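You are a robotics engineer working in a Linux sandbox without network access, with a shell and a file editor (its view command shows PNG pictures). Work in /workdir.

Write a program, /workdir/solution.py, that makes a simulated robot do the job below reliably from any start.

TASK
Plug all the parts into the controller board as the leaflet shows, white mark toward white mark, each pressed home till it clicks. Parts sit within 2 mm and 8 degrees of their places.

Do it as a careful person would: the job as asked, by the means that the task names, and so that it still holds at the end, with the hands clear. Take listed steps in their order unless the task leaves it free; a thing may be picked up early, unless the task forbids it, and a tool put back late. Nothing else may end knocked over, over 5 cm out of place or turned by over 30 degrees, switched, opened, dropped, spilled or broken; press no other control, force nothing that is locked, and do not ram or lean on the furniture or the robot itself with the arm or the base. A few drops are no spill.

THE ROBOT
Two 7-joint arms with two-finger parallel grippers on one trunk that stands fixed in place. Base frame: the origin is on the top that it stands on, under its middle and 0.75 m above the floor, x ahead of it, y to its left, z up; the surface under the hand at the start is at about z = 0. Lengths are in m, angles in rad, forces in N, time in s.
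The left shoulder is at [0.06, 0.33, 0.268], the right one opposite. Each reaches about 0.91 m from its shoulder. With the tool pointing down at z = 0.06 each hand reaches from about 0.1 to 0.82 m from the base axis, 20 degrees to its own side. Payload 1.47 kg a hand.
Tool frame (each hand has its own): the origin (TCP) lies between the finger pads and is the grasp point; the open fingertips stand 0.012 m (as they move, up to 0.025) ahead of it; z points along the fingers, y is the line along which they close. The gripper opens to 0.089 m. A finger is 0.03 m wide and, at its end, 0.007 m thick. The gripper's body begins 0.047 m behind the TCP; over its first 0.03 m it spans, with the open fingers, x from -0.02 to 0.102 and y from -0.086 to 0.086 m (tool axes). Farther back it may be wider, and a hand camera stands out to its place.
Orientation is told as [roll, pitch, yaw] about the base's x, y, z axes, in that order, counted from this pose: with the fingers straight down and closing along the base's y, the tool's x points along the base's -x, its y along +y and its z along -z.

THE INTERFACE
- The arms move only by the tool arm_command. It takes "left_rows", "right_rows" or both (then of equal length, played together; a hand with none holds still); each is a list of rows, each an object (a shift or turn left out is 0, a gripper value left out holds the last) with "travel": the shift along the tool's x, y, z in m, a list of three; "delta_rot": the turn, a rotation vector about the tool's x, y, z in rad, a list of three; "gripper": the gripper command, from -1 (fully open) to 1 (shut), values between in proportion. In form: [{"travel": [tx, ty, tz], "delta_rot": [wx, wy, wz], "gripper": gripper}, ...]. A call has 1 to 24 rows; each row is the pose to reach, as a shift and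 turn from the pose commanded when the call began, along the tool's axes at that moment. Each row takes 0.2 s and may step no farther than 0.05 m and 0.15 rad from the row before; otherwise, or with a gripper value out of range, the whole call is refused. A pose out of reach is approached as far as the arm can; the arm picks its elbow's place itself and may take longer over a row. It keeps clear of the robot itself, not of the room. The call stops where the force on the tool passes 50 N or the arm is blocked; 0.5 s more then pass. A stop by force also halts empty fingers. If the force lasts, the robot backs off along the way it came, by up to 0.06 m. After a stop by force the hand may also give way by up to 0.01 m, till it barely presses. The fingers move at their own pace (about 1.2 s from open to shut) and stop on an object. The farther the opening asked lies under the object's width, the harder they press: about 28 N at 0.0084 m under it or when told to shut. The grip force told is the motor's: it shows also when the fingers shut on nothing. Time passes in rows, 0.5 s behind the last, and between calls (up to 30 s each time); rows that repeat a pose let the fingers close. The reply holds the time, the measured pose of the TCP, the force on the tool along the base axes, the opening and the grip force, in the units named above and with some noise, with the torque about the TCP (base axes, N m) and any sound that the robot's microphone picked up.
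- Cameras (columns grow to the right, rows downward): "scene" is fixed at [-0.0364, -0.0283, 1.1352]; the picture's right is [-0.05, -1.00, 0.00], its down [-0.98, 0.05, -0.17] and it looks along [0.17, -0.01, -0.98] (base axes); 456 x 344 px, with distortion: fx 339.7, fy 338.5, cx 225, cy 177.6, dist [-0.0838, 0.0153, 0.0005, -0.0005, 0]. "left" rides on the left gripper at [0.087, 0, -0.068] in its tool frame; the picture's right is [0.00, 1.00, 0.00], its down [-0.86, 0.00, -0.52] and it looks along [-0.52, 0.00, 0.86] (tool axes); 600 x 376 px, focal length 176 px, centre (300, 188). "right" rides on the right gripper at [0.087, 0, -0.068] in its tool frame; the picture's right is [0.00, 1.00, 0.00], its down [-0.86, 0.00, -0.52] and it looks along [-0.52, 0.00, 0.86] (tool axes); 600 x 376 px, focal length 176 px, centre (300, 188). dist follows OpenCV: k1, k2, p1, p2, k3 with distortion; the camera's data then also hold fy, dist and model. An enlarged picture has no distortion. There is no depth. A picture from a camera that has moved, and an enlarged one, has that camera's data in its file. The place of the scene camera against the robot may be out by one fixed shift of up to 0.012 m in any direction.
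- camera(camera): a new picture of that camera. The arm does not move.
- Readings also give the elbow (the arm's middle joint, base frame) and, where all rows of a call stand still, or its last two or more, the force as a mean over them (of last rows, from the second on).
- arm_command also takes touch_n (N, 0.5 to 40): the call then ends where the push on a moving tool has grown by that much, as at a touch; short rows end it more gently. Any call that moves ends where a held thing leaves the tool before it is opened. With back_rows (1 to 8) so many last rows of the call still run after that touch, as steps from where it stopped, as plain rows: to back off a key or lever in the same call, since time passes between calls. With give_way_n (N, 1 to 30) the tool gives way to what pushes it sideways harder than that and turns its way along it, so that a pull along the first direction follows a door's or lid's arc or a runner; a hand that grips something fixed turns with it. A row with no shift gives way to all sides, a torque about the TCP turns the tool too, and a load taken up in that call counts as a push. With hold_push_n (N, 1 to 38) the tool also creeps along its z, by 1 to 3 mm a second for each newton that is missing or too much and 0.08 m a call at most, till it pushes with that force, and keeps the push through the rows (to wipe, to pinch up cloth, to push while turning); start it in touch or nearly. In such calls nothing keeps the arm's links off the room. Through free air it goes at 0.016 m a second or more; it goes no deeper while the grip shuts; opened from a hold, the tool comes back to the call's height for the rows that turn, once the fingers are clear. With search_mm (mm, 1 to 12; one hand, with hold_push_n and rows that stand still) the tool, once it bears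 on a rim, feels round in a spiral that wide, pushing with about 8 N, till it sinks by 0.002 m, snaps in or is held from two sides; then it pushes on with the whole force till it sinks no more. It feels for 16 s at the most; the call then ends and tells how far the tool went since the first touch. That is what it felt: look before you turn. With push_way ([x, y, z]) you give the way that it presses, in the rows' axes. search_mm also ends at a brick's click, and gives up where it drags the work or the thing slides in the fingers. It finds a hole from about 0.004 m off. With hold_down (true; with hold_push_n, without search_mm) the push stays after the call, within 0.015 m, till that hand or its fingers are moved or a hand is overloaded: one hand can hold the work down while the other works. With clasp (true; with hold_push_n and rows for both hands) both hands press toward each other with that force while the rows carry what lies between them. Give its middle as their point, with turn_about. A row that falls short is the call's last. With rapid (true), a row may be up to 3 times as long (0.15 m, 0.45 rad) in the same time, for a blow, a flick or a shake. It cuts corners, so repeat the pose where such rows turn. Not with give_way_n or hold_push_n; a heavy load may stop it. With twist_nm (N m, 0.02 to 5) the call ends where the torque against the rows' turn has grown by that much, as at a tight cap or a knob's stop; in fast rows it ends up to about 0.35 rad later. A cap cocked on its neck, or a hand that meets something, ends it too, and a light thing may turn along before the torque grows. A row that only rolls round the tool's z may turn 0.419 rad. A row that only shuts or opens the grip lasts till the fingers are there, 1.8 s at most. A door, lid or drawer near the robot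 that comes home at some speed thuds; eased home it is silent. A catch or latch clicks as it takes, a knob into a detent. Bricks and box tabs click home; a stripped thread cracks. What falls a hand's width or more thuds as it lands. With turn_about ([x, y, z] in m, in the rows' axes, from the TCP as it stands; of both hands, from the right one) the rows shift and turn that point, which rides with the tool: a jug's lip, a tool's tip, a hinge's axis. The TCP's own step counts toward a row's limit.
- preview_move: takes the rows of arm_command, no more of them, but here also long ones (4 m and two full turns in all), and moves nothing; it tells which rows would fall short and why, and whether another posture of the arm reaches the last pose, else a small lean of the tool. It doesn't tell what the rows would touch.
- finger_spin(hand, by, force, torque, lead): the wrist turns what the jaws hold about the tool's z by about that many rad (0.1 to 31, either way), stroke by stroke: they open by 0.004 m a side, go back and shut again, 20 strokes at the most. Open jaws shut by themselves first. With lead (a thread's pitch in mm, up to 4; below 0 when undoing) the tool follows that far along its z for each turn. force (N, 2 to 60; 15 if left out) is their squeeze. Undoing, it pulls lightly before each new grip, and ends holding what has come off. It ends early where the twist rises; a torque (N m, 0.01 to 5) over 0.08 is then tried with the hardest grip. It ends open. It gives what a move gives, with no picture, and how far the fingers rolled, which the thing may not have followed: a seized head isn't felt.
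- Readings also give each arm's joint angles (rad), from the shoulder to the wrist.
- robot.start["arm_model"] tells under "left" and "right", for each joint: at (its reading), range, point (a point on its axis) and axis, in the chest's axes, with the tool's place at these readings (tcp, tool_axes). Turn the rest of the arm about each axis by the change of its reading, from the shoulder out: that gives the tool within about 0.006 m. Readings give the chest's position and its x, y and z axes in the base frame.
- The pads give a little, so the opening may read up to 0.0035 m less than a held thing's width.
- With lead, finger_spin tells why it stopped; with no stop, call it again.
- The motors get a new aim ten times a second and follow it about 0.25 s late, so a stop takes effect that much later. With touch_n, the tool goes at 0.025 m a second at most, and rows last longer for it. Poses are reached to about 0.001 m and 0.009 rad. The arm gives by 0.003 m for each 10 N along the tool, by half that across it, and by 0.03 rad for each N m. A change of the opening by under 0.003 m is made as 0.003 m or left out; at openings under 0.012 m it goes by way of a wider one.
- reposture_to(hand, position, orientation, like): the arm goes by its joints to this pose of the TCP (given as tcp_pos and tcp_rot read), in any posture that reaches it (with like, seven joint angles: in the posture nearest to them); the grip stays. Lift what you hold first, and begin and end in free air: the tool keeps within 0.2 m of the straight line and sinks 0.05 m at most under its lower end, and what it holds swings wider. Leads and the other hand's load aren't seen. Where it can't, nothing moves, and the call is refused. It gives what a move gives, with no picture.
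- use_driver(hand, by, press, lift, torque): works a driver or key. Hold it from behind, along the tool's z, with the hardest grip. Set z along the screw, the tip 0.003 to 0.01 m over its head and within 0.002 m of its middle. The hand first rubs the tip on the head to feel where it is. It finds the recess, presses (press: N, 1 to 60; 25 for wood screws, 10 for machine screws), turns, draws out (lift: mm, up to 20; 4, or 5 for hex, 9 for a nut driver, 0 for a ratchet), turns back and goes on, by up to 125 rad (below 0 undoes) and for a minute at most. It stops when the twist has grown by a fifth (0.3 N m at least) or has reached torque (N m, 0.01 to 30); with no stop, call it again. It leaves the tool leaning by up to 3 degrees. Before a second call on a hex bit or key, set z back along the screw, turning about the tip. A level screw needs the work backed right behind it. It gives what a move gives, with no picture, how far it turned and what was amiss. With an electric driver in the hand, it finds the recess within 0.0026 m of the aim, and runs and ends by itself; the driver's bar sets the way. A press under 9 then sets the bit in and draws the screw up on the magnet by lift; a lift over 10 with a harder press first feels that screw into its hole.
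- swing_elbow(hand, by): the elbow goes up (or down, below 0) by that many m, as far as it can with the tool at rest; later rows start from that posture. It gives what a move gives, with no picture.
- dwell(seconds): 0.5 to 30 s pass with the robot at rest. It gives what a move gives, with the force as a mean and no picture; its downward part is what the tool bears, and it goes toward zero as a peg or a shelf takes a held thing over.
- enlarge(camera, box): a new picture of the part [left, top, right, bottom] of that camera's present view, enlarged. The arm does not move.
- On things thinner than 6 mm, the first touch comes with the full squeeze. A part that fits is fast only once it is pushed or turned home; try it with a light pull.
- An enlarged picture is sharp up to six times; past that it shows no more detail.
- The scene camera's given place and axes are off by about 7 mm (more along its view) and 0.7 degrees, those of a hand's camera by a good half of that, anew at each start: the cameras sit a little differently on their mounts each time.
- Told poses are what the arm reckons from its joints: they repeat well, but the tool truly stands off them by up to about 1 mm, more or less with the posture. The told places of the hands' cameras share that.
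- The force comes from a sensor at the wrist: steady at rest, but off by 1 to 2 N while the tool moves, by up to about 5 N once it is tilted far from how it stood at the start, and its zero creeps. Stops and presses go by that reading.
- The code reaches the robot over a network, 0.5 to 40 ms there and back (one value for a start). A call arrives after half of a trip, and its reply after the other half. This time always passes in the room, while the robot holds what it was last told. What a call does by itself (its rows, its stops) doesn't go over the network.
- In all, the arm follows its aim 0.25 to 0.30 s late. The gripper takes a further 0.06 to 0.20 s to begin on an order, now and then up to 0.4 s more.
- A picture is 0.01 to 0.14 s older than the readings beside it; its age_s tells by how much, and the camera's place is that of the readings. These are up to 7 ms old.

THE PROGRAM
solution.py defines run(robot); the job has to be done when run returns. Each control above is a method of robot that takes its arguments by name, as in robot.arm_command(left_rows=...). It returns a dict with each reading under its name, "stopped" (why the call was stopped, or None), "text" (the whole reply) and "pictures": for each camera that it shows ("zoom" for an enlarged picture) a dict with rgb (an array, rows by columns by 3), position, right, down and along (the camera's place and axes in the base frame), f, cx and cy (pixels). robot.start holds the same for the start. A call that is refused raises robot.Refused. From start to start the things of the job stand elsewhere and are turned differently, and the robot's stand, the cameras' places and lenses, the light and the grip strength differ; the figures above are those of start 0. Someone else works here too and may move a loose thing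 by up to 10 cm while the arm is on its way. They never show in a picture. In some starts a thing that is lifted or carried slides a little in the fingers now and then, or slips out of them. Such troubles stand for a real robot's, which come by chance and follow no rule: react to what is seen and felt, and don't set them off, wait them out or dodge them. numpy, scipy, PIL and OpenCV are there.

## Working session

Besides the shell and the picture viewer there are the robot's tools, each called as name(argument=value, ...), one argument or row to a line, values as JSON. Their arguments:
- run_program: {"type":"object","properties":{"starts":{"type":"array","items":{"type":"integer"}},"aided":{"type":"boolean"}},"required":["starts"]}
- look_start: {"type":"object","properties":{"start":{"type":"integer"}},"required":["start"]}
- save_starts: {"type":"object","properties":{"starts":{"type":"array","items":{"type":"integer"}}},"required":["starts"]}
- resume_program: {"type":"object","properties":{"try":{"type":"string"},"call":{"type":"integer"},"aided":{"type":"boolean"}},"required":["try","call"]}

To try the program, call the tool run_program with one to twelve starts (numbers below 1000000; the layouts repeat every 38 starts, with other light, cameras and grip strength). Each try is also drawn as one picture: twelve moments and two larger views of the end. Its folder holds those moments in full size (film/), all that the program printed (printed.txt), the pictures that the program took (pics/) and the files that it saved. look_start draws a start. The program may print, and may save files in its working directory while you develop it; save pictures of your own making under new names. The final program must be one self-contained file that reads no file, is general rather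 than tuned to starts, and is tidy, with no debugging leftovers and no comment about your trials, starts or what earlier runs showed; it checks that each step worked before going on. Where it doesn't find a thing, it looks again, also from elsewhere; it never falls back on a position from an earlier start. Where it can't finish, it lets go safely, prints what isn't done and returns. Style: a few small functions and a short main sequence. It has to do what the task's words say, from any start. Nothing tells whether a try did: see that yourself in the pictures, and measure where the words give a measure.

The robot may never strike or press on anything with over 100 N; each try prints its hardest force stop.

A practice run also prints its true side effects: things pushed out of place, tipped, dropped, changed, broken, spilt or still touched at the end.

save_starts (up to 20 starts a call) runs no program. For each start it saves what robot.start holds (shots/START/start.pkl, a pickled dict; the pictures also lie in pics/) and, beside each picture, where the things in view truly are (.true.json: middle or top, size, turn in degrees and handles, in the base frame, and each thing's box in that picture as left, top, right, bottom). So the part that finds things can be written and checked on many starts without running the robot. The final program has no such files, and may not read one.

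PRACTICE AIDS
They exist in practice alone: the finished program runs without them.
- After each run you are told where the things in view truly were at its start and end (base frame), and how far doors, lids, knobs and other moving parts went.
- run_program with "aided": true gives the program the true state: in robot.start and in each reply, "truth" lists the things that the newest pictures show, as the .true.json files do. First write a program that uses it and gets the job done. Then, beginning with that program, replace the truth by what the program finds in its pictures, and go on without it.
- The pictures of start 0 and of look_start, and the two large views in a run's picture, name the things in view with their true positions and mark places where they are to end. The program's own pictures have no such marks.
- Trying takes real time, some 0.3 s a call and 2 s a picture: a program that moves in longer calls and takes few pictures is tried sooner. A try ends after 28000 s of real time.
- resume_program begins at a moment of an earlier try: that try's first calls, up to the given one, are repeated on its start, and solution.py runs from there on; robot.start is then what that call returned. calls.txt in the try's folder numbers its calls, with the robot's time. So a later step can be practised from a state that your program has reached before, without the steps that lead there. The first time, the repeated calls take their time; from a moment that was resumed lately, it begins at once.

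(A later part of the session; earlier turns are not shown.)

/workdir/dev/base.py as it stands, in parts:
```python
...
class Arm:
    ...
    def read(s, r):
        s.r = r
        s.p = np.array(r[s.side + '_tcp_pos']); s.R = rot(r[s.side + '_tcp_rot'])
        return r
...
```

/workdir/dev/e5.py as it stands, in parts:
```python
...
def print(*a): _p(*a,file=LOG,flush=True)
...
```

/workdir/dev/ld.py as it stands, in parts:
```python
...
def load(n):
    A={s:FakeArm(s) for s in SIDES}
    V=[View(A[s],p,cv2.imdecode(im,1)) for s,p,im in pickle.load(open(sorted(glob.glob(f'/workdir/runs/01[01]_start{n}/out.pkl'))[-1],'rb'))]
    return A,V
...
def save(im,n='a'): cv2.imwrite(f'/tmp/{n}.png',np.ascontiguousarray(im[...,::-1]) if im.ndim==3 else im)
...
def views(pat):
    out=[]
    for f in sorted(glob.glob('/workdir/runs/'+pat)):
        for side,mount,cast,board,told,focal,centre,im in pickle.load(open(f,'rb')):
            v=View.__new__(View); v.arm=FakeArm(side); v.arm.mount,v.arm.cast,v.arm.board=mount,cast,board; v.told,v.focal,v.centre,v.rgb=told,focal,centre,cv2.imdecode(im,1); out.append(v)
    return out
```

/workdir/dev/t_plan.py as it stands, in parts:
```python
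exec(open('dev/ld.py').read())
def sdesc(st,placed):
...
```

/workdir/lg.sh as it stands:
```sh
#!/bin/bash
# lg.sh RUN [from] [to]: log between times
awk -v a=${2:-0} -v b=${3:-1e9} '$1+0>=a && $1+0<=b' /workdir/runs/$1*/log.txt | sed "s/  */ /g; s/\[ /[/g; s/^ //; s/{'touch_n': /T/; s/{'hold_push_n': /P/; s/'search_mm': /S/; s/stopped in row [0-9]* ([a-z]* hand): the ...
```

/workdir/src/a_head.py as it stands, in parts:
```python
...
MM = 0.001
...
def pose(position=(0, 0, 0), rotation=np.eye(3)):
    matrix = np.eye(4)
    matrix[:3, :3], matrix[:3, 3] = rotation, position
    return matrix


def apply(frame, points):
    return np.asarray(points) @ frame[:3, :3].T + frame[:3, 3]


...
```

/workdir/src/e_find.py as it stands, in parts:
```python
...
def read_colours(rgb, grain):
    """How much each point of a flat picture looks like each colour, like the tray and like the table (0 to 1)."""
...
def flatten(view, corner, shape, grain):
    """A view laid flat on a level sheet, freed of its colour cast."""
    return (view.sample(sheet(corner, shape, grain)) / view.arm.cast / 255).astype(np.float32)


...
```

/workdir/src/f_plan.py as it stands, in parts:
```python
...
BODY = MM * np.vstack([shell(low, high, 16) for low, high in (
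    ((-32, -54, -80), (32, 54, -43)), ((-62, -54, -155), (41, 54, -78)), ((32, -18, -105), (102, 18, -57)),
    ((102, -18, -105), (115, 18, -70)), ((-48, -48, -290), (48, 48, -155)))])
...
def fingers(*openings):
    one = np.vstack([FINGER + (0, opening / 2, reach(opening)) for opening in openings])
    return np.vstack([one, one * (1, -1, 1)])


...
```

```bash
cd /workdir && cat > /tmp/t.py <<'EOF'
exec(open('dev/ld.py').read())
import re
O=pickle.load(open(glob.glob('runs/016*/out.pkl')[0],'rb'))
print(set(re.sub(r'[\d.]+','',o[-1]) for o in O))
from collections import defaultdict
tab=defaultdict(list)
P=np.vstack([BODY,fingers(.089)])
for name,yaw,tilt,z,B,d,t in O:
    m=re.search(r'\(row (\d): (.*?); short by ([\d.]+) m and ([\d.]+) rad',t)
    if not m or m[1]!='2' or 'joint' in m[2]: tab[name,tilt,yaw].append('   -    '); continue
    T=pose(d*float(m[3]))@B; W=apply(T,P); base=np.array([.06,-.33 if name=='other' else .33])
    r=np.linalg.norm(W[:,:2]-base,axis=1); r[W[:,2]>.36]=1; i=r.argmin()
    tab[name,tilt,yaw].append(f"{'B' if 'body' in m[2] else '?'}{r[i]*1e3:3.0f}@{W[i,2]*1e3:3.0f}")
for k in sorted(tab): print(k,*tab[k])
EOF
python /tmp/t.py
```

```text
{'left hand would fall short: row  (row : joint  at its end ( is at the shoulder); short by  m and  rad; no clear posture reaches the last pose from here)', "left hand would fall short: row ,  (row : the arm would meet the robot's body; short by  m and  rad; no clear posture reaches the last pose from here)", 'left hand would fall short: row  (row : the arm would meet the other arm; short by  m and  rad; no clear posture reaches the last pose from here)', "left hand would fall short: row  (row : the arm would meet the robot's body; short by  m and  rad; no clear posture reaches the last pose from here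)", 'left hand would fall short: row  (row : joint ,  at its end ( is at the shoulder); short by  m and  rad; no clear posture reaches the last pose from here)'}
('other', -30, -180) ? 64@141 ? 63@147 ? 58@217 ? 60@277
('other', -30, -135) ? 54@257 ? 53@297 ? 25@347 ? 42@349
('other', -30, -90) ? 70@120 ? 67@181 ? 61@197 ? 56@297
('other', -30, -45) B 79@ 69 B 67@109 B 63@159 ? 75@239
('other', -30, 0) B 76@148 B 79@188 B 67@238 ? 66@318
('other', -30, 45) B 55@148 ? 58@188 ? 60@238 ? 50@318
('other', -30, 90) B 67@148 B 70@188 ? 66@238 ? 67@318
('other', -30, 135) B 67@ 69 B 56@109 ? 64@159 ? 59@239
('other', 0, -180) B 50@185 B 45@225 ? 36@275 ? 40@355
('other', 0, -135) B 62@185 B 65@225 ? 64@275 ? 67@355
('other', 0, -90) B 37@185 B 34@225 ? 34@275 ? 41@355
('other', 0, -45) B 76@ 90 B 67@130 ? 70@180 ? 76@260
('other', 0, 0) B 63@320 B 59@360 B 52@350 ? 63@355
('other', 0, 45) B 63@135 B 63@175 ? 63@225 ? 67@305
('other', 0, 90) B 59@320 B 54@360 ? 52@350 ? 60@355
('other', 0, 135) B 76@ 90 B 69@130 ? 72@180 ? 76@260
('other', 30, -180) B 80@ 27 B 82@ 67 B 70@117 ? 70@197
('other', 30, -135) B 75@129 B 78@169 ? 63@219 ? 61@299
('other', 30, -90) B 72@ 27 B 74@ 67 B 63@117 ? 70@197
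('other', 30, -45) B 67@ 69 B 55@109 ? 63@159 ? 59@239
('other', 30, 0) ? 66@144 ? 64@184 ? 54@220 ? 60@314
('other', 30, 45) ? 54@257 ? 53@297 ? 25@347 ? 49@233
('other', 30, 90) ? 71@144 ? 67@184 ? 71@234 ? 58@314
('other', 30, 135) B 79@ 69 B 67@109 B 63@159 ? 73@239
('own', -30, -180) B 65@257 B 94@297    -     B 29@303
('own', -30, -135) B 83@ 73 B 67@106 B 62@156 B 69@236
('own', -30, -90) B 68@ 61 B 71@101 B 61@151 B 62@231
('own', -30, -45) B 56@148 B 55@188 B 52@238 B 30@318
('own', -30, 0) B 54@148 B 58@188 B 46@238 B 42@318
('own', -30, 45) B 65@ 61 B 60@101 B 54@151 B 44@231
('own', -30, 90)    -     B107@113    -     B 68@243
('own', -30, 135) B 42@257 B 66@297    -        -    
('own', 0, -180)    -        -        -     B 38@355
('own', 0, -135)    -        -     B 70@180 B 67@260
('own', 0, -90)    -        -     B 60@180 B 72@260
('own', 0, -45) B 91@135 B 91@175 B 61@225 B 55@305
('own', 0, 0)    -        -     B 63@225 B 67@305
('own', 0, 45)    -        -     B 64@180 B 70@260
('own', 0, 90)    -        -     B 60@180 B 66@260
('own', 0, 135)    -        -     B 60@275 B 58@355
('own', 30, -180) B 82@ 27 B 85@ 67 B 73@117 B 70@197
('own', 30, -135) B 65@ 61 B 60@101 B 53@151 B 53@231
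('own', 30, -90)    -     B107@113    -     B 72@243
('own', 30, -45) B 50@257    -        -     B 85@233
('own', 30, 0) B 64@257 B 94@297    -     B 35@349
('own', 30, 45) B 87@ 73 B 67@106 B 67@156 B 73@236
('own', 30, 90) B 68@ 61 B 71@101 B 61@151 B 62@231
('own', 30, 135) B 69@ 27 B 74@ 67 B 61@219 B 66@197
```

```bash
cd /workdir && ls runs/015*/ | grep -E 'survey|bench' && cat > /tmp/t.py <<'EOF'
exec(open('dev/ld.py').read())
V=views('015*/survey10*.pkl'); B=V[0].arm.board
c=B[:3,3]-(0.13,0.18,-0.008); ims=[]
for v in (V[0],V[2]):
    rgb=flatten(v,c,(370,515),.7*MM); L=read_colours(rgb,.7*MM)
    ims.append(np.hstack([np.uint8(np.clip(rgb*255,0,255)),np.uint8(255*np.dstack([L['black'],L['green'],L['table']]))])[::-1])
save(np.vstack(ims))
EOF
python /tmp/t.py
```

```text
bench1058.pkl
bench269.pkl
bench53.pkl
survey1058.pkl
survey269.pkl
survey53.pkl
```

View /tmp/a.png

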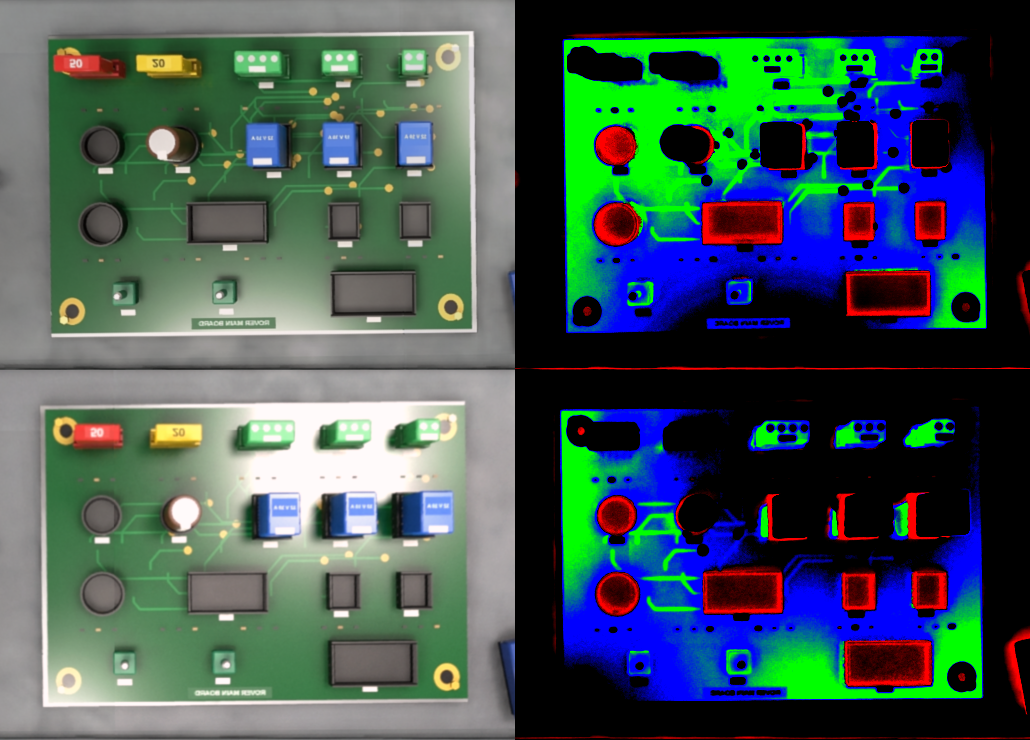

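```bash
cd /workdir && cat > /tmp/t.py <<'EOF'
exec(open('dev/ld.py').read())
V=views('015*/survey10*.pkl'); B=V[0].arm.board
c=B[:3,3]-(0.13,0.3,-0.008); ims=[]
for v in (V[0],V[2]):
    rgb=flatten(v,c,(370,900),.7*MM); ch=rgb.max(2)-rgb.min(2); lin=rgb**2.2; cl=lin.max(2)-lin.min(2)
    ims.append(np.hstack([cv2.applyColorMap(np.uint8(np.clip(ch*400,0,255)),cv2.COLORMAP_JET)[...,::-1],cv2.applyColorMap(np.uint8(np.clip(cl*500,0,255)),cv2.COLORMAP_JET)[...,::-1]])[::-1])
save(cv2.resize(np.vstack(ims),None,fx=.8,fy=.8))
EOF
python /tmp/t.py; W=120 ./lg.sh 015 205 220; W=120 ./lg.sh 015 1296 1311
```

```text
207.2 #159 rep r [285.8 290.3 119.1] F [-0.1 -0.8 0.3] w 88.8 [1.1 0.8 0.2 1.2 -0.1 1.1 -1.9] 
208.2 INSPECT v5 0.4s True 3-way plug [280.5 289.1 16.8] tilt 0 dir 4 up z m 271 q [1.9] TRUE three-way te err [0.5 -0.9
208.2 PLAN 0.6s 3-way plug right c -0.2 w 23.6 ([286.4 289.5 39.1] tilt -0 yaw 4) -> SEAT ([418.7 79.7 51.1] tilt -0 yaw
208.2 TAKE 3-way plug
210.8 #162 r [286. 290. 119.1] F [0. -0.6 0.2] w 34.0 
214.6 #164 r [287.2 289.9 38.8] F [0.3 -0.4 0.1] w 34.0 T7} 
215.8 #165 r [287.2 289.8 38.8] F [0. -0.3 0.3] w 24.1 
217.1 #166 r [287.2 289.4 119.4] F [-0.2 -0.7 -0.1] w 24.1 
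218.8 #167 rep r [382.9 170.6 131.7] F [4.8 -1.6 2. ] w 0.0 [0.8 0.5 0.2 1.6 -0.1 1. -2.1] stopped (right hand): the hel
218.8 !! plug_in Lost stopped (right hand): the held thing left the tool
1296.0 INSPECT v42 0.4s True motor driver [280.2 289.4 16.3] tilt 0 dir 71 up z m 205 q [2.1] TRUE motor driver err [0.2
1296.0 PLAN 0.6s motor driver right c 0.5 w 16.0 ([286.4 289.1 44.1] tilt -0 yaw -19) -> SEAT ([305.3 120.1 56.1] tilt -
1296.0 TAKE motor driver
1298.5 #699 r [286.3 289.5 123.7] F [0. 0. -0.4] w 25.9 
1302.3 #701 r [286.3 288.8 44.2] F [0.3 -0.2 -0.1] w 25.9 T7} 
1303.7 #702 r [286.3 288.9 44.2] F [0.3 0. -0.3] w 15.9 
1305.0 #703 r [286.9 289.1 124.2] F [0.1 -0.2 -0.3] w 15.9 
1307.6 #704 rep r [304.9 119.9 136.7] F [-0.4 -0.2 -0.7] w 15.9 [0.9 0.2 0.1 2. -0. 0.9 -0.5] 
1308.6 SIGHT v43 True 6 shift [0.1 0.1 0. ] hand TRUE motor driver err [0.1 0.2 -0.4] yaw -91.0 tilt 0
1310.0 #707 r [305.2 119.6 113.9] F [-0.1 -0.1 -0.2] w 0.0 T5} stopped in row 1 (right hand): the held thing left the to
```

View /tmp/a.png

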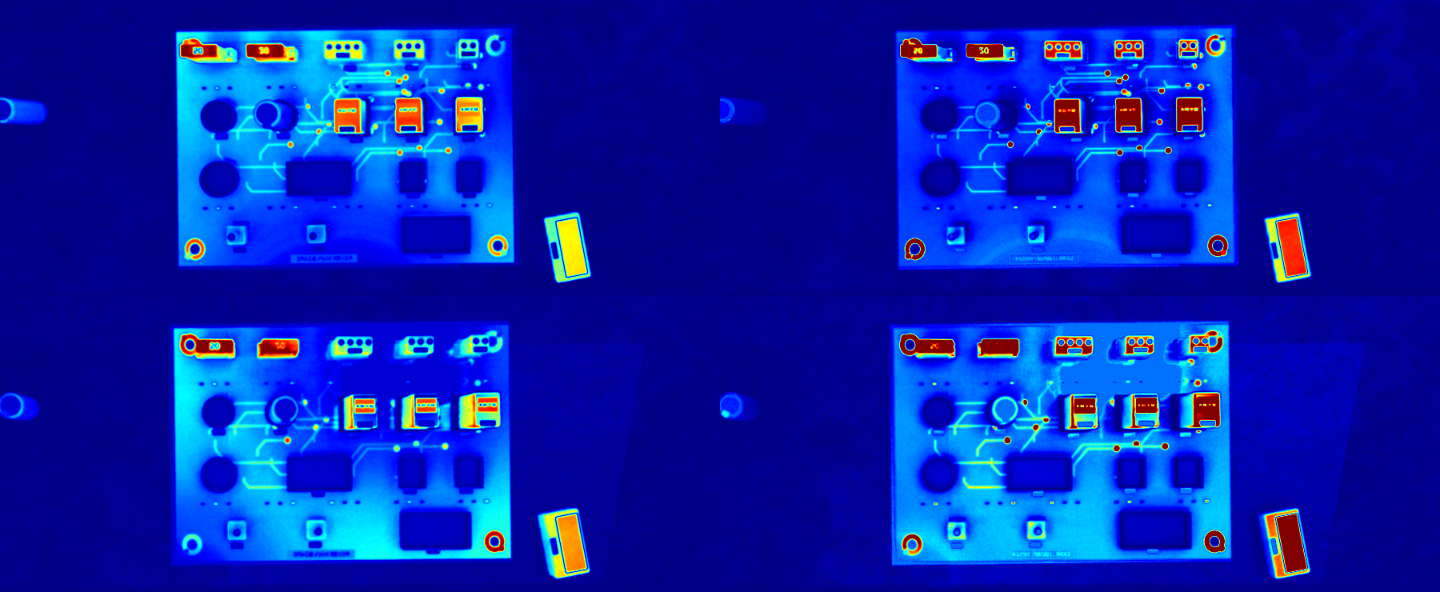

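```bash
cd /workdir && cat dev/ed.py dev/t_seek.py dev/t_plan.py; cp -r src /tmp/src_015
```

```text
def sub(f,a,b,new):
    s=open(f).read(); i=s.index(a); j=s.index(b,i); open(f,'w').write(s[:i]+new+s[j:])
def rep(f,a,b):
    s=open(f).read(); assert a in s,a; open(f,'w').write(s.replace(a,b))
exec(open('dev/ld.py').read())
for n in map(int,sys.argv[1:]):
    A,V=cal(n); B=A['right'].board
    for a in A.values(): a.cast=white_balance([v for v in V if v.arm is a][0],B)
    t=time.time(); b=Bench(*map_ground(V,B),B,[]); b.seek(V); print('START',n,round(time.time()-t),len(b.loose))
    T=[t for t in truth(n) if t['name'] in NAMES]
    for p in b.loose:
        t=min(T,key=lambda t:np.linalg.norm(t['centre']-p.middle())); e=(p.middle()-t['centre'])*1e3
        bad=NAMES[t['name']] is not p.kind or np.linalg.norm(e)>3
        if bad: print(' ',desc(p),'|',(e.round(1),t['yaw'],t['tilt']) if np.linalg.norm(e)<20 else '')
    pickle.dump((b.ground,b.level,b.board,[(list(NAMES.values()).index(p.kind),p.pose) for p in b.loose]),open(f'/tmp/bench{n}.pkl','wb'))
exec(open('dev/ld.py').read())
def sdesc(st,placed):
    g=st.grip; a=placed@np.linalg.inv(g.hold); b=st.goal@np.linalg.inv(g.hold)
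    f=lambda T:f"tilt {np.degrees(np.arcsin(-T[2,0])):3.0f} yaw {np.degrees(np.arctan2(-T[0,1],T[1,1])):4.0f} z {T[2,3]*1e3:3.0f}"
    return f"{g.arm.side[0]} c{g.cost:4.1f}/{st.cost:4.1f} w{g.width*1e3:4.1f} {f(a)} -> {'SEAT' if st.seats else (st.goal[:2,3]*1e3).round()} {f(b)} q{g.joints.round(1)} tip/foot {apply(np.linalg.inv(g.hold),fingers(g.width))[:,2].min()*1e3:.1f}"
if __name__=='__main__':
  for n in map(int,sys.argv[1:]):
    ground,level,B,P=pickle.load(open(f'/tmp/bench{n}.pkl','rb')); b=Bench(ground,level,B,[]); b.loose=[Part(list(NAMES.values())[k],T) for k,T in P]
    A=[FakeArm(s) for s in SIDES]
    for a in A: a.board=B
    print('START',n,B[:2,3])
    for so in SOCKETS:
        p=min((p for p in b.loose if p.kind is so.kind),key=lambda p:flips(p.kind,p.pose))
        while 1:
            t=time.time(); st=Planner(b,A,p,so,[]).plan()
            print(f"{p.kind.name[:8]:8} {(p.middle()[:2]*1e3).round()} {time.time()-t:.1f}s",st and sdesc(st,p.pose))
            if st is None or st.seats: break
            p.pose=st.goal
        b.loose.remove(p); b.seated.append(so)
```

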